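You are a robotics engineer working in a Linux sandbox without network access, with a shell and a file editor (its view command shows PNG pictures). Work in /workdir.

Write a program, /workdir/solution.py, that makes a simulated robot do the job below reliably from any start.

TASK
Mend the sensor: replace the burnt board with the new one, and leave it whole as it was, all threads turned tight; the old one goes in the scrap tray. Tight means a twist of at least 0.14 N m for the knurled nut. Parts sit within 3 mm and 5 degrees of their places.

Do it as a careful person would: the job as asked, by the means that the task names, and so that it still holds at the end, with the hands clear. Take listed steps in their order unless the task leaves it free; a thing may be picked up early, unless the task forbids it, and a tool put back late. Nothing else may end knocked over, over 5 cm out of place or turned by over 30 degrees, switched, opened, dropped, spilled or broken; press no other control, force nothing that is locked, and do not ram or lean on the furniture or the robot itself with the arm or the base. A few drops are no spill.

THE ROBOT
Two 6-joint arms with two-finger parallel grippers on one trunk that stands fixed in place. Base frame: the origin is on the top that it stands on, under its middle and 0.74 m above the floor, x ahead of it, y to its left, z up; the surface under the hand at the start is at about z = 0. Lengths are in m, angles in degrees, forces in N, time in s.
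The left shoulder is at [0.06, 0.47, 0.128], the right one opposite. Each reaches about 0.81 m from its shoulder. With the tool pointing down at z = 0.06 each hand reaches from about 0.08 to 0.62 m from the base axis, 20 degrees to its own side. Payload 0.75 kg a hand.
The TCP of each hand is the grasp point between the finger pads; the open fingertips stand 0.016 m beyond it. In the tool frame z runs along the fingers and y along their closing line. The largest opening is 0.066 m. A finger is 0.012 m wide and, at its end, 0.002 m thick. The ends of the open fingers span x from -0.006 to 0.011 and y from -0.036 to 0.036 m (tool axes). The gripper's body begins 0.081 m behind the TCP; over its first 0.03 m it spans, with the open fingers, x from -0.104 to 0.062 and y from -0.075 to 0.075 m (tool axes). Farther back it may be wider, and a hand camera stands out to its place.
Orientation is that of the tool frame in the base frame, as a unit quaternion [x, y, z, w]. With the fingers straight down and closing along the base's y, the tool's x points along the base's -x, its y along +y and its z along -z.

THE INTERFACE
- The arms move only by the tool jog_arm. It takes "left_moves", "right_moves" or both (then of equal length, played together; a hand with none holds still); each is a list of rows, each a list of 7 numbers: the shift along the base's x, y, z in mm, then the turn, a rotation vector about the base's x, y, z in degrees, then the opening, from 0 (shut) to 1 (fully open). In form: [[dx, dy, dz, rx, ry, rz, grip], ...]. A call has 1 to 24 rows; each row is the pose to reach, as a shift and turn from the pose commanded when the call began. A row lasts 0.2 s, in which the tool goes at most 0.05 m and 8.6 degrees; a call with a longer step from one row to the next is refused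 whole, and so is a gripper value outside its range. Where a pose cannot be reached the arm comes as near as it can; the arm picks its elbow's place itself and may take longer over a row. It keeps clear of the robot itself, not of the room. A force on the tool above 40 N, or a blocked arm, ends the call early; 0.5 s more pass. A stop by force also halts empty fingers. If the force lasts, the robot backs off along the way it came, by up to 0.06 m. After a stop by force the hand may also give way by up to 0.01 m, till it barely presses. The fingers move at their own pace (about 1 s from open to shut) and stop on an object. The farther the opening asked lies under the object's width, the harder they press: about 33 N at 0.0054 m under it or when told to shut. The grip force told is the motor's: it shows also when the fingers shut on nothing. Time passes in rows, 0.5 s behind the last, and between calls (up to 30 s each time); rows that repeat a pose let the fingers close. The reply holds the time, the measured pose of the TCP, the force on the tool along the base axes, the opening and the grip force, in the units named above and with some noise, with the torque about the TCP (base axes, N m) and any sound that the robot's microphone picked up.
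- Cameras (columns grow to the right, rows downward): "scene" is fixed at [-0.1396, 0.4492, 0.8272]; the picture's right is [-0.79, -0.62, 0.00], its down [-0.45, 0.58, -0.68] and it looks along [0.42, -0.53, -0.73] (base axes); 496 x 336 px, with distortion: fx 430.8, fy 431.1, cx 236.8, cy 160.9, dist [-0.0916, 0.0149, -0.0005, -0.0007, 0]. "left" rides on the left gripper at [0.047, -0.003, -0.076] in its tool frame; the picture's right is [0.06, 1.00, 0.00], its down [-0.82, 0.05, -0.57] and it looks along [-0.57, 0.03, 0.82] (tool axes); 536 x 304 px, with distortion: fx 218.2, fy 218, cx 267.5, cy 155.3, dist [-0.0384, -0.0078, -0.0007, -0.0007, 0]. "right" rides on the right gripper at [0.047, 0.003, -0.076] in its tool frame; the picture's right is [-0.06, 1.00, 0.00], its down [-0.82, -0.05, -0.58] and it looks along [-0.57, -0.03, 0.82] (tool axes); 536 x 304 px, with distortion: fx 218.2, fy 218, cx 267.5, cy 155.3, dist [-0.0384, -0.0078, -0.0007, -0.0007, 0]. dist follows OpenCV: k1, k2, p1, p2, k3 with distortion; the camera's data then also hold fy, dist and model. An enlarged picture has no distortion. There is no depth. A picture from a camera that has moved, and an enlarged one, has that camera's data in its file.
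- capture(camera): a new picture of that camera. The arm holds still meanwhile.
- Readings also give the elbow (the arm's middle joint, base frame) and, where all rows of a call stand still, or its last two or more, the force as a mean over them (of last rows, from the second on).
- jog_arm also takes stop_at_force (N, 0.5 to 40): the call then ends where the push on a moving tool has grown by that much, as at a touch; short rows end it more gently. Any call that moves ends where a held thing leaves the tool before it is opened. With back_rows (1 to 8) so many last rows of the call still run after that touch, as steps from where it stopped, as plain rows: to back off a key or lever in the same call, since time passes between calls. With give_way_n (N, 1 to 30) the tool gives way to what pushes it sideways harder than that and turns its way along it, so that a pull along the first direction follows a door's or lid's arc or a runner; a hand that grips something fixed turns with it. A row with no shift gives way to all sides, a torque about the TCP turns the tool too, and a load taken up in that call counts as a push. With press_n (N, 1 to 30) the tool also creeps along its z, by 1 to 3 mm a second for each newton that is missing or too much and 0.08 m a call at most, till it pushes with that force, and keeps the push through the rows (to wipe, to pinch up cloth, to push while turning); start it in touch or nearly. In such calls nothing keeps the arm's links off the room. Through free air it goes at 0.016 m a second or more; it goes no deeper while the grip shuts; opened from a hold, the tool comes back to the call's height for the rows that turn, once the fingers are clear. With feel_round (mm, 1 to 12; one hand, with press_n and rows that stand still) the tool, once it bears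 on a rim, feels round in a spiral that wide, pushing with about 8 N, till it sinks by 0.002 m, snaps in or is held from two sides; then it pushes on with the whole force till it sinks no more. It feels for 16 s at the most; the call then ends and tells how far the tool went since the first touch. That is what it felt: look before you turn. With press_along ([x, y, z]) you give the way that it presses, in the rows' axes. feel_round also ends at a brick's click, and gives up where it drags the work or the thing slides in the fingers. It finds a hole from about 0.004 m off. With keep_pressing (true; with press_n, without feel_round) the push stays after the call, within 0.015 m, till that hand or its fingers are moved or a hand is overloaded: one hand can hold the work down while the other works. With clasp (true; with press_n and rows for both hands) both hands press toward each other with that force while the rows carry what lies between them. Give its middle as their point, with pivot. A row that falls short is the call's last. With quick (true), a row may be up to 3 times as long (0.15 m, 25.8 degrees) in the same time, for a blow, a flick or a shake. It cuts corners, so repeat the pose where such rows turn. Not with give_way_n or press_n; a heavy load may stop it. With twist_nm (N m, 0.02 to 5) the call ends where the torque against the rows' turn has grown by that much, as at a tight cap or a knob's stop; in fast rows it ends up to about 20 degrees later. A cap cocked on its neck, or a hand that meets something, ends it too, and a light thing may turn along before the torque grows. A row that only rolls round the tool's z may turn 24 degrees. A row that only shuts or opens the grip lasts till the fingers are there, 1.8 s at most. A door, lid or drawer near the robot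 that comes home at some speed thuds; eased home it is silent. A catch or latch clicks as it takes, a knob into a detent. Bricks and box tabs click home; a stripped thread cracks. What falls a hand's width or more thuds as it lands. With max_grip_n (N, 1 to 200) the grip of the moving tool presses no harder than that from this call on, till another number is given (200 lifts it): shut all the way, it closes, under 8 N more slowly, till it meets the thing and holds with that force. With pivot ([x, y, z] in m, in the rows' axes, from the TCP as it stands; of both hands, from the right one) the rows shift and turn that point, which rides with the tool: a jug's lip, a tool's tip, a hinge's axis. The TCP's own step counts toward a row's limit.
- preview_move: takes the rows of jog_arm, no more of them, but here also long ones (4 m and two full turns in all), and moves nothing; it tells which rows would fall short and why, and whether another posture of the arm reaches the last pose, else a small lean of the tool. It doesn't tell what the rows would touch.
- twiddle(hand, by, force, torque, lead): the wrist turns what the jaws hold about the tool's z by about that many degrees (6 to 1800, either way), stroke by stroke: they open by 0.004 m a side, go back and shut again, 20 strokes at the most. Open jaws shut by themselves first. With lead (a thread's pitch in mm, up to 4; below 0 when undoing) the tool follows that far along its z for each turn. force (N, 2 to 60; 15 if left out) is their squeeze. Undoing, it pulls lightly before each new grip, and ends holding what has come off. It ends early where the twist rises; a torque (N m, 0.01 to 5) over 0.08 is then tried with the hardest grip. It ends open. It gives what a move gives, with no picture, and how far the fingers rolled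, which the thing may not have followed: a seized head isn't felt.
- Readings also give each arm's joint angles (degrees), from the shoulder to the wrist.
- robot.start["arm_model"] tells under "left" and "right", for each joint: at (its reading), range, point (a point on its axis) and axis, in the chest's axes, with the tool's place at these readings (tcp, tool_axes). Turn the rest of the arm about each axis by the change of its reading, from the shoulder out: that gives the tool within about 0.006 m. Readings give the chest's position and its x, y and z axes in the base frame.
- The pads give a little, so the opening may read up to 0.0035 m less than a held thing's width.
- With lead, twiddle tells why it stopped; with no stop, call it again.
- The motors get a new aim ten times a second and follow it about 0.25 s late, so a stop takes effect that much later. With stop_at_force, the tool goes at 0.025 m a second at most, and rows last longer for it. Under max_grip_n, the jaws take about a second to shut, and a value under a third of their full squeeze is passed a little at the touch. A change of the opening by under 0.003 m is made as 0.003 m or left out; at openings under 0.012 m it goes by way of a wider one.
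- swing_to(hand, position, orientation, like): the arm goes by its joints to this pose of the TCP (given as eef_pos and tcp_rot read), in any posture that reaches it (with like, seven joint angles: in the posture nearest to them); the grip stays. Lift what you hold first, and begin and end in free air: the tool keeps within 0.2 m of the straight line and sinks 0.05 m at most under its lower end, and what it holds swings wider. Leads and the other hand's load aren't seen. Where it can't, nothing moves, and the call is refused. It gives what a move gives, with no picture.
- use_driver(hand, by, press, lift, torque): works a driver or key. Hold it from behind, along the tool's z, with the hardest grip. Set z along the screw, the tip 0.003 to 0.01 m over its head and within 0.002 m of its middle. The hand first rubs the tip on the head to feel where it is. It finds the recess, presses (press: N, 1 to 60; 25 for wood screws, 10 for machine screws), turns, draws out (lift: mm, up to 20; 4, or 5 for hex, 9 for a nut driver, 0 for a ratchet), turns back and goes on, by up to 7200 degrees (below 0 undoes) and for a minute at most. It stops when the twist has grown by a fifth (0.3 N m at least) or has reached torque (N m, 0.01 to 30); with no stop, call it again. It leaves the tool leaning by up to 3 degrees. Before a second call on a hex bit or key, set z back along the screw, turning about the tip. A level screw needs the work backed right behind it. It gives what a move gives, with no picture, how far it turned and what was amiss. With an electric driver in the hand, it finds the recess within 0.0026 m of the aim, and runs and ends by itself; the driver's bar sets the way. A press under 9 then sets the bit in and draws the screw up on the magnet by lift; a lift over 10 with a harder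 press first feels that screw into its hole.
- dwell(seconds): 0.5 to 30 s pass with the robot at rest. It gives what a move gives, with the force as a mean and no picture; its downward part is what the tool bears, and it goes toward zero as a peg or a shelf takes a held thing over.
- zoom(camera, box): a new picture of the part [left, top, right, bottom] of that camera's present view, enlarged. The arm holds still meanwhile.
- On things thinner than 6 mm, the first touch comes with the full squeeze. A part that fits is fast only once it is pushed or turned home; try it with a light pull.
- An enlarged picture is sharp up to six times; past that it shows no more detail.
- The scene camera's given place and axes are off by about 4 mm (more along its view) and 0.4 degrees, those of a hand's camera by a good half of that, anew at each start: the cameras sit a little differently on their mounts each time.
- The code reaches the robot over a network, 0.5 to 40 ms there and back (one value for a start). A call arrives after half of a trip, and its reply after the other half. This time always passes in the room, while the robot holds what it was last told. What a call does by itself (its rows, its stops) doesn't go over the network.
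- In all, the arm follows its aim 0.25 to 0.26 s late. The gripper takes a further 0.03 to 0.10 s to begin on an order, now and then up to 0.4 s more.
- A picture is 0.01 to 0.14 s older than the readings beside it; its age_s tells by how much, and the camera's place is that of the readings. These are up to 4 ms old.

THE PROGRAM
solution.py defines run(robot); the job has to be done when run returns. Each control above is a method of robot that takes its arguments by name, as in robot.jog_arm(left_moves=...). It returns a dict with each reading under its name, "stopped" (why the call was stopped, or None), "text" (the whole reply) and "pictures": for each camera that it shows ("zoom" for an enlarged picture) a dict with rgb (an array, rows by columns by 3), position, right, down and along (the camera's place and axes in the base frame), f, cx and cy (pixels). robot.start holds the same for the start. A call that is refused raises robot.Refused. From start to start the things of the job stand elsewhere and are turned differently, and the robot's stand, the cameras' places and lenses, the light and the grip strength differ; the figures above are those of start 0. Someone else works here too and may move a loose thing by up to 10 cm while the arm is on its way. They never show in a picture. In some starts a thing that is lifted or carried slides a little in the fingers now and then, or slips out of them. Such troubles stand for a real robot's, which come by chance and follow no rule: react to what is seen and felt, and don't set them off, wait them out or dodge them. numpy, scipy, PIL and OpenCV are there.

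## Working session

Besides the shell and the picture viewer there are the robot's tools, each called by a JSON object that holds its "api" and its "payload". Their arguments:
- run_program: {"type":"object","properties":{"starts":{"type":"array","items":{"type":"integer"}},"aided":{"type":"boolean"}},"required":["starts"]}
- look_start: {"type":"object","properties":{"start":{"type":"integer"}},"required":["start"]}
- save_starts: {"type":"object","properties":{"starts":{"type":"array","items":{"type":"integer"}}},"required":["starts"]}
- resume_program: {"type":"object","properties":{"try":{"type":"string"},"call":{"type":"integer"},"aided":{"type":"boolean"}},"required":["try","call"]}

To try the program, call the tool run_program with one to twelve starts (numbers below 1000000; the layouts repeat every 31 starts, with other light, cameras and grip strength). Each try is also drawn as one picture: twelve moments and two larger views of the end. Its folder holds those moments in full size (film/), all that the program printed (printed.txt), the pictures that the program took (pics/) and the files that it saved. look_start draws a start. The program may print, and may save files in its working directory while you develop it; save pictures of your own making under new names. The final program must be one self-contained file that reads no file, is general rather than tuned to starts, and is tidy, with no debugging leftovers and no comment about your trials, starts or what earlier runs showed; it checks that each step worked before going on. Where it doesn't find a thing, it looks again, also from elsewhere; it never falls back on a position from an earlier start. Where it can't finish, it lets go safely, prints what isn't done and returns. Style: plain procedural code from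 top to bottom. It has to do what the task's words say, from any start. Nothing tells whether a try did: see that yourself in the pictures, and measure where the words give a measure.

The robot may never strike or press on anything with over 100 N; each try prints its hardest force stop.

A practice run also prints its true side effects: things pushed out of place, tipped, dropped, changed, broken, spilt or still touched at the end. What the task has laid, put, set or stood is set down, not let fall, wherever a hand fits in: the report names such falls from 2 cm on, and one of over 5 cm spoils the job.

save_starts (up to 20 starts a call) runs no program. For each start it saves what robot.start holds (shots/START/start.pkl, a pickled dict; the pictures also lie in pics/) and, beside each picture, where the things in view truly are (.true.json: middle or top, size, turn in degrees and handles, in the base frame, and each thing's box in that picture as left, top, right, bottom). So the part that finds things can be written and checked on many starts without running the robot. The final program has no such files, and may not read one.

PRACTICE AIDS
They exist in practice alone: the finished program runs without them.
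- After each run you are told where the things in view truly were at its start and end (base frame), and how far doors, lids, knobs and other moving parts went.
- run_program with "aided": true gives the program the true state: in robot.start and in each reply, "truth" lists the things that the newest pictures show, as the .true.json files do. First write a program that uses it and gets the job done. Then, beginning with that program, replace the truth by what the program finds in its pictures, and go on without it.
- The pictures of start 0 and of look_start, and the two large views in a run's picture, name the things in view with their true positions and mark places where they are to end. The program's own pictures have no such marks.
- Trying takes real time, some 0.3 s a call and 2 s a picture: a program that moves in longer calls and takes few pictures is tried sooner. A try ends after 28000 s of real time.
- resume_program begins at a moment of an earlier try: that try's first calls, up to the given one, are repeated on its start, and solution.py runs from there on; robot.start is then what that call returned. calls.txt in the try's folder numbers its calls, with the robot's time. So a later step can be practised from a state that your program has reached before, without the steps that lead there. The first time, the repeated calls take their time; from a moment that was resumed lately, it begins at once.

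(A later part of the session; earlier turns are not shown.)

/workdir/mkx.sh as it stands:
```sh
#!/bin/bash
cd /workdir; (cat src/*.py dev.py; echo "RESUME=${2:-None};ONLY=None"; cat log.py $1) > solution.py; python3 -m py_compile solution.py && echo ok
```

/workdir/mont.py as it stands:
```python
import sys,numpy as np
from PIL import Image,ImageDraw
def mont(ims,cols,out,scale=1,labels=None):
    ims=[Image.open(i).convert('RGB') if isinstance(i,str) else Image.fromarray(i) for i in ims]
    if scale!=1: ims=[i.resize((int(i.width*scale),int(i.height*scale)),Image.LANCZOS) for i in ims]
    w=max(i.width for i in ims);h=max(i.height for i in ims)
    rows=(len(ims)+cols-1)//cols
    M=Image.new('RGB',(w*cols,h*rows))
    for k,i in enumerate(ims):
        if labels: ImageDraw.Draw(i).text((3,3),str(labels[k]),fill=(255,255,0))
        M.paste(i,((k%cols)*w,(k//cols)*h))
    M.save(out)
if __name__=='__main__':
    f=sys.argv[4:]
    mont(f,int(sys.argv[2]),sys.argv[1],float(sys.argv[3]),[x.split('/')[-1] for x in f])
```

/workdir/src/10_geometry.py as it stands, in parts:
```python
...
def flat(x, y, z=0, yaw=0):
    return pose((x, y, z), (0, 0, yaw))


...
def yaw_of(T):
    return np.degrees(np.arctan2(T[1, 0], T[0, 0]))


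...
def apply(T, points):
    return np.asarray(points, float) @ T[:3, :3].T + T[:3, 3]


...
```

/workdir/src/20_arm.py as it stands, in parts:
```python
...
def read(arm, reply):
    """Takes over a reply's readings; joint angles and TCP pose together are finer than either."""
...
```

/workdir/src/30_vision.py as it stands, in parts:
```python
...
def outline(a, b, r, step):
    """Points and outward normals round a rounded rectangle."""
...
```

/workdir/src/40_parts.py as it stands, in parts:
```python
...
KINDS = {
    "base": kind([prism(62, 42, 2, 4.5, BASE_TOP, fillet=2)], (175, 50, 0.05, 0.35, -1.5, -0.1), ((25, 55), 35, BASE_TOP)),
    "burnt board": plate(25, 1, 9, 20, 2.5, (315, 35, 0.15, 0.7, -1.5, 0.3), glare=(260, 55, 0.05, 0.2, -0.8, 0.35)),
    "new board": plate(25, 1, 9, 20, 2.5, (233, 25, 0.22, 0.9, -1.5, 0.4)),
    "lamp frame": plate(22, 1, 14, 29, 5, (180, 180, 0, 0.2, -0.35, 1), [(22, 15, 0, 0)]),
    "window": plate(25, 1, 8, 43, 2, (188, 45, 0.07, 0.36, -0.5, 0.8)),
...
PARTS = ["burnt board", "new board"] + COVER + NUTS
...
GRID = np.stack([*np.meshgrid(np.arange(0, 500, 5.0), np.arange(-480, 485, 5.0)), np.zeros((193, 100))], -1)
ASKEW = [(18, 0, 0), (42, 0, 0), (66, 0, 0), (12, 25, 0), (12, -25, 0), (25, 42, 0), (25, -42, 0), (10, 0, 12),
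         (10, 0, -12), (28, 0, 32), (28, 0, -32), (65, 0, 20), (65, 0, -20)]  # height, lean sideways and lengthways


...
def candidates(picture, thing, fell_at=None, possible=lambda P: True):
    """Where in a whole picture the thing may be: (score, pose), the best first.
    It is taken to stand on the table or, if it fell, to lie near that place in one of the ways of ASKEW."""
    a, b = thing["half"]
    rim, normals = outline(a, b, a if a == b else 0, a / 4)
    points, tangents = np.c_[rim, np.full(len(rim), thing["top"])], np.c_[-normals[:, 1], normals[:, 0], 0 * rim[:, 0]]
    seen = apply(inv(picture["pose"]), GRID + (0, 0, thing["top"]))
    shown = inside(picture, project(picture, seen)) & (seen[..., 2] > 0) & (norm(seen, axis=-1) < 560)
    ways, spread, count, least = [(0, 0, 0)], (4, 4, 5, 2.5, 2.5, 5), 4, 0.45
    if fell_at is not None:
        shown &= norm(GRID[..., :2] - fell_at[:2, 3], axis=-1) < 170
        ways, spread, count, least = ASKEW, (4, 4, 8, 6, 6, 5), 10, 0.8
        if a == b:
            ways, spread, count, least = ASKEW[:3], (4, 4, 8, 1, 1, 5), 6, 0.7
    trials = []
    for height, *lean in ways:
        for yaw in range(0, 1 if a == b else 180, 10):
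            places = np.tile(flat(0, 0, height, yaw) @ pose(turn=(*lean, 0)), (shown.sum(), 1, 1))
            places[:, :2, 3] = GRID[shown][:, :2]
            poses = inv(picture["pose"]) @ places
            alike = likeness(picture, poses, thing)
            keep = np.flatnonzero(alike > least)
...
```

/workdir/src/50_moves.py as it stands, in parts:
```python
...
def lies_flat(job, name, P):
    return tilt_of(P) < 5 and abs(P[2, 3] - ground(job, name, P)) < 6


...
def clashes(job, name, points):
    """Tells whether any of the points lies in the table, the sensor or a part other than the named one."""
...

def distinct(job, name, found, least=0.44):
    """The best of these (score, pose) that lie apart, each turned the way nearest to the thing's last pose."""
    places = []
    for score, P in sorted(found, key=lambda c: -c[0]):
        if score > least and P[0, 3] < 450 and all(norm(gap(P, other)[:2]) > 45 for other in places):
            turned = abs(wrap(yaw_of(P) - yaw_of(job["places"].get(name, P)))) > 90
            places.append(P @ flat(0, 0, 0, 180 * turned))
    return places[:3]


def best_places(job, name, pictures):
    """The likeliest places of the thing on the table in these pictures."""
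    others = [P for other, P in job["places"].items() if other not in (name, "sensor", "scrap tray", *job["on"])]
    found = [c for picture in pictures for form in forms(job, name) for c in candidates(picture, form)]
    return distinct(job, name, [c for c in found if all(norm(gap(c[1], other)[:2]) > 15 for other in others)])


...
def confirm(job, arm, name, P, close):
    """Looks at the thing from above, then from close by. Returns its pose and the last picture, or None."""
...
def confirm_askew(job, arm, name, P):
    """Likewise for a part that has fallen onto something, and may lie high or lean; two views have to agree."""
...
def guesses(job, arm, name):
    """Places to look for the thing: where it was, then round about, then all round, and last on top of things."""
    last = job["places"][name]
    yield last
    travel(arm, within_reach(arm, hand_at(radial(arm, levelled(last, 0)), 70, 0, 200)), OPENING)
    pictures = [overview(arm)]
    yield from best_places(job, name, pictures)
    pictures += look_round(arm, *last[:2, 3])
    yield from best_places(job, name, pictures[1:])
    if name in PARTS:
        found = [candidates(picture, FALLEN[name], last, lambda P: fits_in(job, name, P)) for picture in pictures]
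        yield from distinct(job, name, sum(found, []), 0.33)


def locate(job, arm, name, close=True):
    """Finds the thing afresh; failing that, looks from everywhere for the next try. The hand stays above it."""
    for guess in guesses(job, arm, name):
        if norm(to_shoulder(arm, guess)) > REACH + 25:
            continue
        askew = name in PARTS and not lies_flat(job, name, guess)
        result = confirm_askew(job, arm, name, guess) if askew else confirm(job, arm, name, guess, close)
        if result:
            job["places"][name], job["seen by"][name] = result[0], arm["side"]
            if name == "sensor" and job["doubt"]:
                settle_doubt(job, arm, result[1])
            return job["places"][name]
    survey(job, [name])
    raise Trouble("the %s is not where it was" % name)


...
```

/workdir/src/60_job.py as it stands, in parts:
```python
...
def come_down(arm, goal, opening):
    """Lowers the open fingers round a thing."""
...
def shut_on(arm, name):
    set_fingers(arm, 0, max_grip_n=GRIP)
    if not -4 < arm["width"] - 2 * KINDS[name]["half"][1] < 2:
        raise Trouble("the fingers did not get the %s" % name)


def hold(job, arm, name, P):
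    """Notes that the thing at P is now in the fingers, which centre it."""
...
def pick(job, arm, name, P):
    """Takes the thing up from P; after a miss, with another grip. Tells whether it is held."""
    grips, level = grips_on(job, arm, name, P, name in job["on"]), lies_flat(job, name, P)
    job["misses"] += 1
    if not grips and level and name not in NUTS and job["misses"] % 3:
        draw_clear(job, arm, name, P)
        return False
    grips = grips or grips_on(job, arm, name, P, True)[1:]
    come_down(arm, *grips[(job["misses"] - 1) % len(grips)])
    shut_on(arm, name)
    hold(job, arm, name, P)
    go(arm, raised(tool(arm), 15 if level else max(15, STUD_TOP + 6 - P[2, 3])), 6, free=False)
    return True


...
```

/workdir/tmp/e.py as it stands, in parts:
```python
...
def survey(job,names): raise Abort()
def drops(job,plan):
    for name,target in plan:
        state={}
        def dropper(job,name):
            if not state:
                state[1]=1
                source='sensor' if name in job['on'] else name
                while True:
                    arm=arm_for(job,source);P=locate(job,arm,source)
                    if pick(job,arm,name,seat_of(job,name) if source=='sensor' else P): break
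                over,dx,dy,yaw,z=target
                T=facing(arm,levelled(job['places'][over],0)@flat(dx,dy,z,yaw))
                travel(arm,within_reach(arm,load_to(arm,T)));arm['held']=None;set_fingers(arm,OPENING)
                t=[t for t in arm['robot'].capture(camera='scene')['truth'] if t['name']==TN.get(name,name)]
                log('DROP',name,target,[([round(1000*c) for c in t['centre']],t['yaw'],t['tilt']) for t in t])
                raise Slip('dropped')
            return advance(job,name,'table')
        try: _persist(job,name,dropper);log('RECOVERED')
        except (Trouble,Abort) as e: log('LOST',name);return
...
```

```bash
cd /workdir && python3 - <<'E'
p='src/60_job.py';s=open(p).read()
old='''    come_down(arm, *grips[(job["misses"] - 1) % len(grips)])
    shut_on(arm, name)
    hold(job, arm, name, P)
'''
new='''    goal, opening = grips[(job["misses"] - 1) % len(grips)]
    come_down(arm, goal, opening)
    shut_on(arm, name)
    hold(job, arm, name, P @ flat(0, 0, 0, yaw_of(goal) - yaw_of(P)))
'''
assert old in s
open(p,'w').write(s.replace(old,new))
E
grep -E "rec |cand" runs/031_start17/log.txt | sed -n 8,24p | cut -c1-200
(echo "SEED=1;COUNT=5;NAMES=['window','gel carrier','bezel']"; sed 's/drops(job,plan)$/drops(job,plan[1:])/' exp5.py) > tmp/e.py; ./mkx.sh tmp/e.py "'022_start17/job6_279.pkl'"
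```

```text
[23 400]    rec 0.25 n256 (5.5 3.2 -1.8 0.0 -0.0 -2.7) tilt 0.1
[25 403]    cand [('0.32', '(146.3 105.3)')]
[34 414]    cand [('0.62', '(144.4 103.9)'), ('0.47', '(143.8 103.7)')]
[34 414]    cand [('0.63', '(145.3 101.9)'), ('0.48', '(144.1 101.2)')]
[34 414]    cand [('0.54', '(147.9 105.4)')]
[37 425]    rec 0.60 n256 (1.0 2.2 0.3 0.1 0.3 0.1) tilt 0.4
[39 426]    rec 0.58 n252 (0.8 0.3 0.8 0.1 -0.1 0.1) tilt 0.1
[56 449]    rec 0.88 n255 (3.2 -5.7 0.3 0.1 -0.0 2.3) tilt 0.1
[58 450]    rec 0.89 n252 (-0.0 -0.3 -0.3 0.1 0.0 0.0) tilt 0.1
ok
```

{"api": "resume_program", "payload": {"try": "022_start17", "call": 279, "aided": true}}

```text
start 17: the program ran to its end; ended at 554 s after 142 calls; force stops 0; side effects: none; picture: runs/032_start17/film.png
truly, at the start (base frame, m): sensor base middle [0.133, 0.17, 0.041], turned -154.0 degrees; board middle [0.333, 0.27, 0.008], turned -102.0 degrees; lamp frame middle [0.133, 0.17, 0.036], turned -154.0 degrees; acrylic window middle [0.133, 0.17, 0.047], turned -154.0 degrees; gel carrier middle [0.133, 0.17, 0.06], turned -154.0 degrees; sensor bezel middle [0.133, 0.17, 0.063], turned -154.0 degrees; knurled nut middle [0.168, 0.186, 0.073], turned -154.0 degrees; knurled nut middle [0.099, 0.153, 0.073], turned -154.0 degrees; burnt board middle [0.133, 0.17, 0.028], turned -154.0 degrees; scrap top [0.325, -0.137, 0.004], turned -95.0 degrees; backdrop cloth middle [0.324, 0.508, 0.02], its own corners [[0.223, 0.583, 0.005], [0.269, 0.487, 0.001], [0.374, 0.417, 0.001], [0.364, 0.628, 0.001]], 28% lying open; touch sensor leaflet middle [0.548, 0.166, 0.133], turned -89.0 degrees; scrap tray middle [0.325, -0.137, 0.013], turned -95.0 degrees
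truly, at the end (base frame, m): 
Trying again: dropped
Trying again: there is no room for the fingers beside the gel carrier
Trying again: dropped
Trying again: dropped
```

```bash
cd /workdir; grep -vE "rec |cand" runs/032_start17/log.txt | cut -c1-190
```

```text
[4 381]  located left gel carrier (289.0 129.9 0.7 123.7) [(289, 132, 0, -56.0, 0)]  2
[4 381]   down (287.3 132.4 19.2) open 66
[5 382]   settle True (-0.9 0.3 3.5 0.2 -0.2 0.2)
[6 383]   go z3 (0.7 -1.2 -0.7 -0.1 -0.3 -0.0) F(0.5 -0.8 2.9) Tz-0.01 w65.9 
[9 385]   settle True (0.8 -0.5 0.1 0.1 -0.0 0.1)
[11 387]   shut gel carrier (288.3 131.0 19.9) F(-2.2 3.3 -0.2) Tz0.02 w42.8 
[12 389]   go z19 (0.7 -1.1 -3.6 0.1 0.1 -0.1) F(0.7 0.4 -5.9) Tz-0.01 w42.8 
[16 395] DROP gel carrier ('sensor', -8, -26, 7, 100) [([162, 110, 19], -153.0, 27)]
[16 395] PRINT Trying again: dropped
[21 398]  located left sensor (132.6 167.7 1.2 26.2) [(133, 170, 0, -154.0, 0)] {} 2
[39 425]  located left gel carrier (158.2 110.7 1.4 27.2) [(162, 110, 0, -153.0, 27)]  2
[40 425]  spot gel carrier (290.0 130.0 124.1)
[40 425] PRINT Trying again: there is no room for the fingers beside the gel carrier
[47 432]  located left sensor (132.8 167.8 1.2 26.2) [(133, 170, 0, -154.0, 0)] {} 2
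[50 434]  located left gel carrier (157.6 109.1 -0.0 27.3) [(162, 110, 0, -153.0, 27)]  2
[50 434] RECOVERED
[54 440]  located left bezel (211.5 290.2 0.8 145.4) [(211, 292, 0, -35.0, 0)]  2
[54 440]   down (209.1 291.9 18.8) open 59
[55 441]   settle True (-0.2 -0.2 2.2 0.2 0.1 0.2)
[56 443]   go z3 (0.5 0.7 1.0 -0.3 0.1 0.1) F(0.4 -1.7 3.8) Tz-0.06 w58.9 
[56 443]   settle True (0.5 0.7 1.0 -0.3 0.1 0.1)
[58 445]   shut bezel (210.8 293.4 19.9) F(-0.2 -0.8 0.0) Tz-0.05 w49.1 
[59 446]   go z19 (1.7 -1.0 1.3 -0.4 -0.4 -0.1) F(0.8 -1.1 -6.5) Tz0.04 w49.1 
[63 454] DROP bezel ('sensor', 0, 22, -3, 100) [([99, 249, 4], -158.0, 180)]
[63 454] PRINT Trying again: dropped
[70 458]  located left sensor (132.8 167.7 0.8 26.1) [(133, 170, 0, -154.0, 0)] {} 2
[78 468]  located left bezel (97.7 246.5 0.8 21.9) [(99, 249, 0, -158.0, 180)]  2
[79 468]  spot bezel (290.0 130.0 124.1)
[79 468]   down (100.5 247.6 18.8) open 66
[80 469]   settle True (-0.6 0.7 3.1 -0.1 0.0 -0.1)
[81 471]   go z3 (-0.6 0.1 -0.4 0.2 0.1 0.3) F(0.1 -1.0 4.6) Tz-0.01 w65.9 
[81 471]   settle True (-0.6 0.1 -0.4 0.2 0.1 0.3)
[83 473]   shut bezel (99.1 247.1 18.3) F(0.0 0.3 -0.2) Tz0.04 w49.1 
[84 474]   go z17 (-0.4 -1.1 1.3 -0.6 -0.1 0.4) F(0.6 -0.6 -6.8) Tz0.01 w49.1 
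[86 479]   go z105 (1.8 2.0 -6.3 0.5 0.3 -0.2) F(-5.2 6.8 -3.0) Tz-0.02 w49.1 
[88 480]   grasp True (-1.6 0.0 -17.9 -0.3 -0.2 -0.4) [(289, 132, 38, -56.0, 179)] [(133, 170, 0, -154.0, 0)]
[90 484]   go z0 (0.8 -0.6 1.7 -0.2 -0.1 -0.0) F(-0.8 -0.5 11.3) Tz-0.02 w49.1 
[95 488]  located left bezel (291.2 128.8 0.4 124.1) [(291, 131, 0, -56.0, 180)]  2
[95 488] RECOVERED
[99 491]  located left window (182.4 30.3 -0.1 133.6) [(183, 33, 0, -46.0, 0)]  2
[99 491]   down (180.4 32.5 17.9) open 66
[102 494]   settle True (0.5 0.0 2.0 -0.3 0.1 -0.0)
[103 495]   go z2 (-0.6 -0.1 1.7 -0.3 -0.1 -0.1) F(0.2 -1.1 3.9) Tz0.01 w65.9 
[104 496]   settle True (-0.5 0.1 -0.1 -0.2 -0.1 -0.0)
[106 498]   shut window (179.8 32.5 17.8) F(1.1 -1.5 -0.4) Tz0.03 w48.9 
[107 499]   go z17 (-0.1 0.8 -1.1 -0.1 -0.0 0.0) F(0.1 -1.7 -6.1) Tz-0.06 w48.9 
[111 507] DROP window ('sensor', 9, 11, -6, 100) []
[111 507] PRINT Trying again: dropped
[116 510]  located left sensor (132.8 167.7 0.9 26.2) [(133, 170, 0, -154.0, 0)] {} 2
[138 548]  askew window None [(183, 33, 0, -46.0, 0)]
[142 554]  askew window None [(183, 33, 0, -46.0, 0)]
[142 554] LOST window
```

```bash
cd /workdir && tail -32 runs/032_start17/log.txt | cut -c1-200; python3 mont.py m.png 2 1.4 $(ls runs/032_start17/pics/*.png | tail -10 | sed -n '1p;3,6p;8p')
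```

```text
[99 491]   down (180.4 32.5 17.9) open 66
[102 494]   settle True (0.5 0.0 2.0 -0.3 0.1 -0.0)
[103 495]   go z2 (-0.6 -0.1 1.7 -0.3 -0.1 -0.1) F(0.2 -1.1 3.9) Tz0.01 w65.9 
[104 496]   settle True (-0.5 0.1 -0.1 -0.2 -0.1 -0.0)
[106 498]   shut window (179.8 32.5 17.8) F(1.1 -1.5 -0.4) Tz0.03 w48.9 
[107 499]   go z17 (-0.1 0.8 -1.1 -0.1 -0.0 0.0) F(0.1 -1.7 -6.1) Tz-0.06 w48.9 
[111 507] DROP window ('sensor', 9, 11, -6, 100) []
[111 507] PRINT Trying again: dropped
[114 508]    rec 0.80 n753 (-0.1 -0.3 1.4 -0.3 -0.1 0.1) tilt 0.3
[114 508]    rec 0.56 n579 (-2.2 2.0 -7.9 1.6 1.7 0.5) tilt 2.3
[116 510]    rec 0.79 n755 (0.1 -0.3 -0.6 -0.2 0.1 0.0) tilt 0.3
[116 510]    rec 0.58 n577 (-0.4 0.5 -2.7 0.3 1.1 0.3) tilt 1.2
[116 510]    rec 0.47 n264 (0.5 2.7 -6.7 0.3 -1.1 -0.3) tilt 1.1
[116 510]  located left sensor (132.8 167.7 0.9 26.2) [(133, 170, 0, -154.0, 0)] {} 2
[118 511]    rec 0.42 n267 (2.2 -10.2 4.7 -0.1 -0.8 5.9) tilt 0.8
[120 515]    cand [('0.65', '(138.6 157.2)'), ('0.54', '(142.7 151.8)'), ('0.33', '(470.5 304.3)')]
[122 519]    rec 0.56 n266 (-6.5 12.3 15.8 0.4 -0.1 0.4) tilt 0.4
[131 526]    cand [('0.64', '(120.5 169.9)')]
[131 526]    cand [('0.61', '(124.5 162.3)'), ('0.38', '(143.9 172.0)')]
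[131 526]    cand [('0.42', '(129.1 173.7)')]
[134 537]    rec 0.70 n265 (8.1 -8.9 13.6 -0.4 -2.8 -0.3) tilt 2.8
[134 537]    cand [('0.75', '(127.1 176.5)'), ('0.73', '(127.1 176.3)'), ('0.73', '(128.8 177.1)'), ('0.34', '(149.7 263.0)'), ('0.31', '(150.4 265.1)')]
[134 537]    cand [('0.59', '(143.8 173.2)'), ('0.56', '(143.1 173.2)'), ('0.32', '(150.4 264.8)'), ('0.32', '(147.3 267.5)'), ('0.30', '(150.9 264.3)')]
[134 537]    cand [('0.50', '(138.1 172.7)'), ('0.38', '(149.0 170.2)')]
[134 537]    cand [('0.32', '(152.1 263.3)')]
[136 546]    rec 0.70 n180 (8.0 -14.2 3.8 -14.3 -8.2 -0.4) tilt 10.8
[138 548]    rec 0.80 n180 (3.3 -1.6 -2.5 -1.1 9.0 0.7) tilt 1.9
[138 548]  askew window None [(183, 33, 0, -46.0, 0)]
[140 553]    rec 0.75 n180 (3.3 1.8 -1.1 -0.7 -2.3 -0.8) tilt 28.2
[142 554]    rec 0.53 n180 (-1.4 -1.4 1.9 -1.3 1.1 0.8) tilt 29.4
[142 554]  askew window None [(183, 33, 0, -46.0, 0)]
[142 554] LOST window
```

View /workdir/m.png

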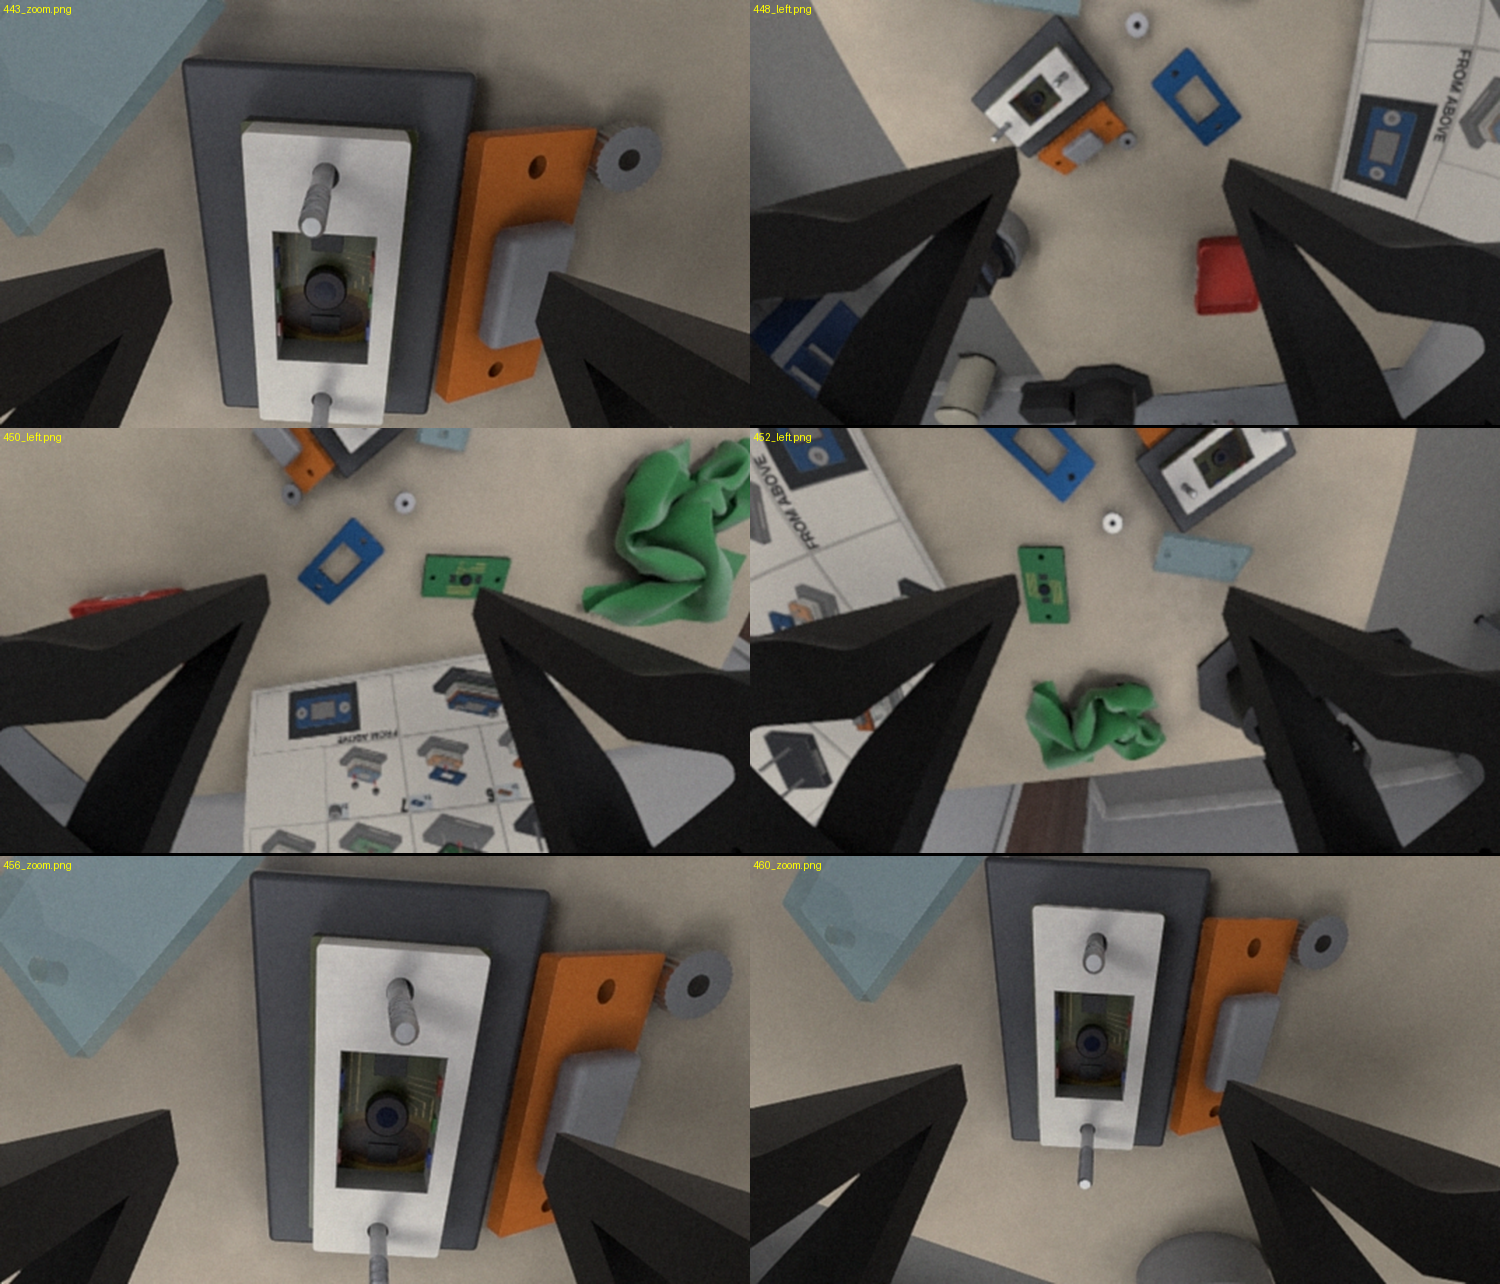

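```bash
cd /workdir && python3 - <<'E'
p='src/40_parts.py';s=open(p).read()
for old,new in [('''ASKEW = [(18, 0, 0), (42, 0, 0), (66, 0, 0), (12, 25, 0), (12, -25, 0), (25, 42, 0), (25, -42, 0), (10, 0, 12),
         (10, 0, -12), (28, 0, 32), (28, 0, -32), (65, 0, 20), (65, 0, -20)]  # height, lean sideways and lengthways
''','''ASKEW = [(0, 0, 0), (18, 0, 0), (42, 0, 0), (66, 0, 0), (12, 25, 0), (12, -25, 0), (25, 42, 0), (25, -42, 0), (10, 0, 12),
         (10, 0, -12), (28, 0, 32), (28, 0, -32), (65, 0, 20), (65, 0, -20)]  # height, lean sideways and lengthways
'''),('ASKEW[:3]','ASKEW[:4]'),('= [(0, 0, 0)], (4, 4, 5','= ASKEW[:1], (4, 4, 5')]:
    assert old in s,old
    s=s.replace(old,new)
open(p,'w').write(s)
p='src/50_moves.py';s=open(p).read()
for old,new in [('''def distinct(''','''def may_lean(job, name, P):
    """Tells whether a part at P is off the table, or so near another thing that it may lean on that."""
    if name not in PARTS:
        return False
    rim = outline(*np.add(KINDS[name]["half"], 4), 10, 6)[0]
    return not lies_flat(job, name, P) or clashes(job, name, apply(P, np.c_[rim, np.full(len(rim), 4)]))


def distinct('''),
('''    yield from best_places(job, name, pictures)
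''','''    yield from (P for P in best_places(job, name, pictures) if not may_lean(job, name, P))
'''),
('''    yield from best_places(job, name, pictures[1:])
''','''    yield from (P for P in best_places(job, name, pictures[1:]) if not may_lean(job, name, P))
'''),
('''        askew = name in PARTS and not lies_flat(job, name, guess)
        result = confirm_askew(job, arm, name, guess) if askew else confirm(job, arm, name, guess, close)
''','''        result = confirm_askew(job, arm, name, guess) if may_lean(job, name, guess) else confirm(job, arm, name, guess, close)
''')]:
    assert old in s,old
    s=s.replace(old,new)
open(p,'w').write(s)
E
grep -n "def outline" -A16 src/30_vision.py | head -3
(echo "SEED=1;COUNT=9;NAMES=['window','gel carrier','bezel']"; sed 's/drops(job,plan)$/drops(job,plan[1:2]+plan[4:])/' exp5.py) > tmp/e.py; ./mkx.sh tmp/e.py "'022_start17/job6_279.pkl'"
```

```text
64:def outline(a, b, r, step):
65-    """Points and outward normals round a rounded rectangle."""
66-    points, normals = [], []
ok
```

{"api": "resume_program", "payload": {"try": "022_start17", "call": 279, "aided": true}}

```text
start 17: the program ran to its end; ended at 727 s after 254 calls; force stops 0; side effects: none; picture: runs/033_start17/film.png
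truly, at the start (base frame, m): sensor base middle [0.133, 0.17, 0.041], turned -154.0 degrees; board middle [0.333, 0.27, 0.008], turned -102.0 degrees; lamp frame middle [0.133, 0.17, 0.036], turned -154.0 degrees; acrylic window middle [0.133, 0.17, 0.047], turned -154.0 degrees; gel carrier middle [0.133, 0.17, 0.06], turned -154.0 degrees; sensor bezel middle [0.133, 0.17, 0.063], turned -154.0 degrees; knurled nut middle [0.168, 0.186, 0.073], turned -154.0 degrees; knurled nut middle [0.099, 0.153, 0.073], turned -154.0 degrees; burnt board middle [0.133, 0.17, 0.028], turned -154.0 degrees; scrap top [0.325, -0.137, 0.004], turned -95.0 degrees; backdrop cloth middle [0.324, 0.508, 0.02], its own corners [[0.223, 0.583, 0.005], [0.269, 0.487, 0.001], [0.374, 0.417, 0.001], [0.364, 0.628, 0.001]], 28% lying open; touch sensor leaflet middle [0.548, 0.166, 0.133], turned -89.0 degrees; scrap tray middle [0.325, -0.137, 0.013], turned -95.0 degrees
truly, at the end (base frame, m): sensor base middle [0.133, 0.17, 0.041], turned -154.0 degrees; board middle [0.333, 0.27, 0.008], turned -102.0 degrees; lamp frame middle [0.133, 0.17, 0.036], turned -154.0 degrees; acrylic window middle [0.183, 0.108, 0.004], turned -149.0 degrees; gel carrier middle [0.291, 0.132, 0.01], turned -56.0 degrees; sensor bezel middle [0.21, 0.292, 0.004], turned -35.0 degrees; knurled nut middle [0.224, 0.089, 0.007], turned 138.0 degrees; knurled nut middle [0.239, 0.212, 0.007], turned -157.0 degrees; burnt board middle [0.134, 0.17, 0.028], turned -154.0 degrees; scrap top [0.325, -0.137, 0.004], turned -95.0 degrees; scrap tray middle [0.325, -0.137, 0.013], turned -95.0 degrees; touch sensor leaflet middle [0.548, 0.166, 0.133], turned -89.0 degrees; backdrop cloth middle [0.324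, 0.508, 0.02], its own corners [[0.223, 0.583, 0.005], [0.269, 0.487, 0.001], [0.374, 0.417, 0.001], [0.364, 0.628, 0.001]], 28% lying open
Trying again: dropped
Trying again: dropped
Trying again: dropped
Trying again: dropped
Trying again: the fingers did not get the window
```

```bash
cd /workdir; grep -vE "rec |cand|settle" runs/033_start17/log.txt | cut -c1-190
```

```text
[4 381]  located left gel carrier (289.0 129.9 0.6 123.7) [(289, 132, 0, -56.0, 0)]  2
[4 381]   down (287.3 132.4 19.1) open 66
[6 383]   go z3 (0.2 -1.6 -0.6 -0.2 -0.0 0.2) F(0.5 -0.8 2.9) Tz-0.01 w65.9 
[12 389]   shut gel carrier (287.9 131.8 19.7) F(-1.9 3.7 -0.3) Tz-0.01 w42.8 
[13 390]   go z19 (-0.1 -0.2 -3.1 0.0 0.2 -0.0) F(-0.1 0.1 -6.2) Tz0.01 w42.8 
[17 396] DROP gel carrier ('sensor', -8, -26, 7, 100) [([163, 92, 23], -127.0, 17)]
[17 396] PRINT Trying again: dropped
[22 399]  located left sensor (132.8 167.8 0.1 26.5) [(133, 170, 0, -154.0, 0)] {} 2
[24 401]  askew gel carrier None [(163, 92, 8, -127.0, 17)]
[40 437]  askew gel carrier (159.1 91.0 14.4 16.7 -0.3) [(163, 92, 8, -127.0, 17)]
[40 437]  located left gel carrier (159.1 91.0 14.4 53.2) [(163, 92, 8, -127.0, 17)]  2
[41 437]  spot gel carrier (290.0 130.0 124.1)
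[41 437]   down (165.1 90.1 32.1) open 66
[44 441]   go z16 (-0.2 2.1 -0.7 0.4 0.3 0.0) F(1.8 -2.3 3.6) Tz-0.06 w65.9 
[47 444]   shut gel carrier (163.3 90.1 31.7) F(0.6 -1.1 -0.4) Tz-0.06 w43.0 
[48 448]   go z89 (-0.5 -0.2 -3.0 0.6 0.0 0.2) F(0.1 -1.7 -4.9) Tz0.08 w43.0 
[52 453]   grasp True (-0.9 -0.1 -18.0 -0.9 -0.9 -0.4) [(291, 134, 39, -56.0, 1)] [(133, 170, 0, -154.0, 0)]
[54 456]   go z0 (0.5 0.6 2.4 0.1 0.1 -0.1) F(-1.0 2.4 7.8) Tz-0.03 w43.0 
[59 460]  located left gel carrier (290.3 130.8 1.4 123.9) [(290, 133, 0, -56.0, 0)]  2
[59 460] RECOVERED
[63 463]  located left gel carrier (290.4 130.7 0.8 123.9) [(290, 133, 0, -56.0, 0)]  2
[63 463]   down (288.7 133.2 19.3) open 66
[66 466]   go z3 (0.1 -0.5 -1.5 -0.2 -0.1 -0.2) F(0.0 -1.4 3.6) Tz0.01 w65.9 
[73 472]   shut gel carrier (290.3 132.3 20.5) F(0.9 -2.0 0.1) Tz0.01 w42.8 
[74 473]   go z20 (-0.6 0.5 -3.5 0.1 0.1 -0.1) F(0.9 -0.4 -6.1) Tz-0.08 w42.8 
[78 479] DROP gel carrier ('sensor', -4, -19, 26, 100) [([147, 85, 23], -124.0, 9)]
[78 479] PRINT Trying again: dropped
[83 483]  located left sensor (132.4 167.6 0.4 26.4) [(133, 170, 0, -154.0, 0)] {} 2
[86 485]  askew gel carrier None [(147, 85, 8, -124.0, 9)]
[102 520]  askew gel carrier (144.9 83.0 14.2 6.5 -4.5) [(147, 85, 8, -124.0, 9)]
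[102 520]  located left gel carrier (144.9 83.0 14.2 56.5) [(147, 85, 8, -124.0, 9)]  2
[103 520]  spot gel carrier (290.0 130.0 124.1)
[103 520]   down (147.5 83.2 32.7) open 66
[105 523]   go z17 (0.3 0.4 0.0 0.2 0.1 0.0) F(0.2 -0.5 3.2) Tz0.00 w65.9 
[107 525]   shut gel carrier (148.6 84.1 33.3) F(-0.7 3.8 -0.7) Tz-0.02 w42.8 
[108 529]   go z91 (-0.2 0.2 -2.9 0.5 0.2 0.0) F(-0.4 -2.2 -5.6) Tz0.04 w42.8 
[112 534]   grasp True (-3.1 0.0 -18.9 0.4 0.2 0.0) [(288, 134, 40, -56.0, 1)] [(133, 170, 0, -154.0, 0)]
[114 537]   go z1 (0.4 -0.2 2.1 0.1 -0.3 -0.1) F(1.5 -1.9 12.8) Tz0.00 w42.8 
[119 542]  located left gel carrier (290.4 129.5 1.2 124.0) [(291, 132, 0, -56.0, 0)]  2
[119 542] RECOVERED
[123 545]  located left bezel (211.5 289.8 0.8 145.4) [(211, 292, 0, -35.0, 0)]  2
[123 545]   down (209.1 291.5 18.8) open 66
[126 548]   go z3 (-1.4 1.4 0.2 -0.1 0.1 -0.2) F(0.9 -0.4 5.0) Tz0.02 w65.9 
[133 554]   shut bezel (209.6 290.0 18.8) F(0.3 0.8 0.2) Tz0.02 w49.1 
[134 556]   go z18 (-0.3 -0.2 -1.1 0.1 0.0 0.0) F(0.3 0.2 -6.8) Tz0.02 w49.1 
[136 559]   go z102 (-1.0 2.0 -6.4 0.9 0.4 0.0) F(-4.5 9.6 -2.6) Tz0.01 w49.1 
[138 561] DROP bezel ('window', -68, -47, 7, 100) [([260, 30, 8], -39.0, 10)]
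[138 561] PRINT Trying again: dropped
[145 570]  located left sensor (132.5 167.7 0.3 26.4) [(133, 170, 0, -154.0, 0)] {} 2
[150 577]  askew bezel (258.7 27.4 4.3 9.1 -0.3) [(260, 30, 0, -39.0, 10)]
[150 577]  located left bezel (258.7 27.4 4.3 141.5) [(260, 30, 0, -39.0, 10)]  2
[151 577]  spot bezel (210.0 290.0 144.8)
[151 577]   down (258.2 31.4 22.1) open 66
[154 581]   go z6 (-0.7 -1.8 1.5 -0.2 -0.0 0.0) F(0.6 -1.5 3.2) Tz0.00 w65.9 
[161 586]   shut bezel (260.5 31.4 22.0) F(2.9 -3.8 2.2) Tz-0.02 w49.1 
[162 590]   go z90 (3.0 -0.9 -3.9 0.1 -0.2 -0.4) F(1.2 -1.3 -5.4) Tz0.03 w49.1 
[166 595]   grasp True (-1.5 0.1 -17.8 0.4 -0.1 -0.6) [(209, 293, 38, -35.0, 0)] [(133, 170, 0, -154.0, 0)]
[168 598]   go z0 (0.7 -0.6 2.3 0.0 -0.2 0.1) F(-2.6 1.7 15.7) Tz0.02 w49.1 
[173 602]  located left bezel (210.5 289.6 1.5 144.9) [(210, 292, 0, -35.0, 0)]  2
[173 602] RECOVERED
[174 605]   go z110 (-3.1 1.1 -5.2 1.1 0.0 0.0) F(-1.1 6.1 -0.8) Tz-0.03 w65.9 
[177 606]  located left window (181.2 34.1 -0.6 139.2) [(182, 36, 0, -41.0, 0)]  2
[177 606]   down (178.9 36.1 17.4) open 66
[180 610]   go z1 (1.3 -0.6 1.3 -0.3 -0.1 -0.1) F(-0.1 -1.5 3.0) Tz-0.02 w65.9 
[185 614]   shut window (179.8 33.5 18.5) F(1.7 -4.9 -0.8) Tz-0.01 w48.9 
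[186 615]   go z17 (0.6 -1.8 -0.2 -0.2 -0.1 0.0) F(-0.2 -2.1 -5.3) Tz0.00 w48.9 
[190 620] DROP window ('sensor', 3, -32, 42, 100) [([183, 108, 4], -149.0, 0)]
[190 620] PRINT Trying again: dropped
[195 625]  located left sensor (132.4 167.7 0.2 26.4) [(133, 170, 0, -154.0, 0)] {} 2
[198 628]  askew window None [(183, 108, 0, -149.0, 0)]
[214 666]  askew window None [(183, 108, 0, -149.0, 0)]
[218 669]  askew window (183.0 110.5 22.2 -4.2 -18.3) [(183, 108, 0, -149.0, 0)]
[218 669]  located left window (183.0 110.5 22.2 34.1) [(183, 108, 0, -149.0, 0)]  2
[219 669]  spot window (270.0 30.0 145.5)
[219 669]   down (179.9 110.0 40.2) open 66
[223 673]   go z24 (-0.8 -0.7 -0.3 -0.1 -0.1 -0.2) F(0.2 -1.3 4.2) Tz0.07 w65.9 
[226 676] PRINT Trying again: the fingers did not get the window
[233 684]  located left sensor (132.4 167.9 0.1 26.4) [(133, 170, 0, -154.0, 0)] {} 2
[238 687]  askew window None [(183, 108, 0, -149.0, 0)]
[252 725]  askew window None [(183, 108, 0, -149.0, 0)]
[254 727]  askew window None [(183, 108, 0, -149.0, 0)]
[254 727] LOST window
```

```bash
cd /workdir && awk -F'[][ ]' '$2>=195' runs/033_start17/log.txt | grep -E "rec |cand|askew" | cut -c1-220;  python3 mont.py m.png 2 1.4 $(ls runs/033_start17/pics/*_zoom.png | tail -9 | sed -n '1,4p;8,9p')
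```

```text
[195 625]    rec 0.82 n752 (-0.7 -0.4 -0.0 -0.2 0.4 -0.0) tilt 0.5
[195 625]    rec 0.58 n579 (-0.8 -0.5 0.1 -0.2 1.4 0.0) tilt 1.4
[195 625]    rec 0.53 n264 (0.6 -2.5 -5.8 -0.1 -1.2 -0.1) tilt 1.2
[198 628]    rec 0.07 n180 (-7.4 0.4 -6.1 2.9 -3.4 -9.0) tilt 4.5
[198 628]  askew window None [(183, 108, 0, -149.0, 0)]
[200 630]    cand [('0.63', '(126.6 151.4)'), ('0.41', '(153.5 161.8)'), ('0.40', '(180.8 105.6)')]
[209 641]    cand [('0.66', '(121.5 176.3)')]
[209 641]    cand [('0.65', '(124.0 168.7)'), ('0.57', '(124.0 168.8)'), ('0.41', '(181.6 106.6)')]
[209 641]    cand [('0.49', '(128.9 179.2)'), ('0.41', '(106.6 172.9)'), ('0.30', '(183.0 105.9)')]
[209 641]    cand [('0.79', '(129.5 170.0)'), ('0.63', '(127.5 173.3)'), ('0.38', '(179.1 113.5)'), ('0.34', '(177.8 110.5)'), ('0.33', '(172.4 121.8)')]
[209 641]    cand [('0.59', '(146.4 166.0)'), ('0.53', '(138.1 163.1)')]
[209 641]    cand [('0.57', '(138.8 175.5)'), ('0.54', '(138.4 175.5)'), ('0.38', '(182.9 106.3)'), ('0.35', '(185.3 112.3)'), ('0.34', '(186.1 116.2)')]
[209 641]    cand [('0.64', '(135.8 162.4)'), ('0.56', '(135.5 162.0)')]
[212 664]    rec 0.65 n180 (9.9 -7.4 0.6 5.5 -6.7 -3.1) tilt 13.0
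[214 666]    rec 0.79 n179 (3.6 -2.0 -1.4 0.1 7.6 0.1) tilt 5.4
[214 666]  askew window None [(183, 108, 0, -149.0, 0)]
[216 667]    rec 0.69 n180 (7.3 -5.2 17.8 22.0 -13.7 -2.3) tilt 14.8
[218 669]    rec 0.64 n180 (-5.5 0.8 -1.6 -0.3 -4.0 1.1) tilt 18.8
[218 669]  askew window (183.0 110.5 22.2 -4.2 -18.3) [(183, 108, 0, -149.0, 0)]
[231 682]    rec 0.83 n753 (-1.1 -0.2 0.3 -0.2 0.6 -0.1) tilt 0.6
[231 682]    rec 0.55 n582 (-2.1 0.7 -2.9 0.6 2.4 0.0) tilt 2.4
[233 684]    rec 0.82 n753 (0.2 -0.2 -0.2 -0.2 0.3 0.1) tilt 0.3
[233 684]    rec 0.56 n577 (0.2 -0.2 -0.1 -0.1 0.4 0.1) tilt 0.4
[233 684]    rec 0.47 n264 (1.1 -0.9 -4.8 -1.0 -2.0 1.8) tilt 2.3
[236 686]    rec 0.71 n180 (7.4 0.2 3.6 0.8 2.6 -0.5) tilt 16.0
[238 687]    rec 0.69 n180 (-7.0 -0.0 -4.3 -0.7 -2.1 0.4) tilt 18.3
[238 687]  askew window None [(183, 108, 0, -149.0, 0)]
[240 690]    cand [('0.64', '(135.5 164.6)'), ('0.34', '(178.6 110.9)')]
[249 702]    cand [('0.68', '(122.8 179.1)')]
[249 702]    cand [('0.60', '(111.2 167.7)'), ('0.35', '(181.1 106.5)'), ('0.30', '(122.6 143.9)')]
[249 702]    cand [('0.63', '(122.6 174.7)'), ('0.54', '(129.4 179.3)')]
[249 702]    cand [('0.55', '(132.3 167.4)'), ('0.34', '(178.6 116.7)'), ('0.32', '(179.6 115.0)'), ('0.32', '(177.4 110.4)'), ('0.32', '(176.5 119.6)'), ('0.31', '(177.7 113.6)')]
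[249 702]    cand [('0.67', '(139.1 166.7)'), ('0.64', '(141.2 165.1)')]
[249 702]    cand [('0.58', '(136.1 170.5)'), ('0.53', '(138.6 173.1)'), ('0.51', '(138.7 172.0)'), ('0.38', '(182.4 106.1)')]
[249 702]    cand [('0.77', '(136.1 157.2)'), ('0.75', '(135.8 157.4)')]
[252 725]    rec 0.71 n180 (0.3 20.2 -29.5 10.4 5.9 0.3) tilt 13.8
[252 725]  askew window None [(183, 108, 0, -149.0, 0)]
[254 727]    rec 0.79 n180 (-0.7 1.7 -4.9 19.9 2.6 0.3) tilt 1.2
[254 727]  askew window None [(183, 108, 0, -149.0, 0)]
```

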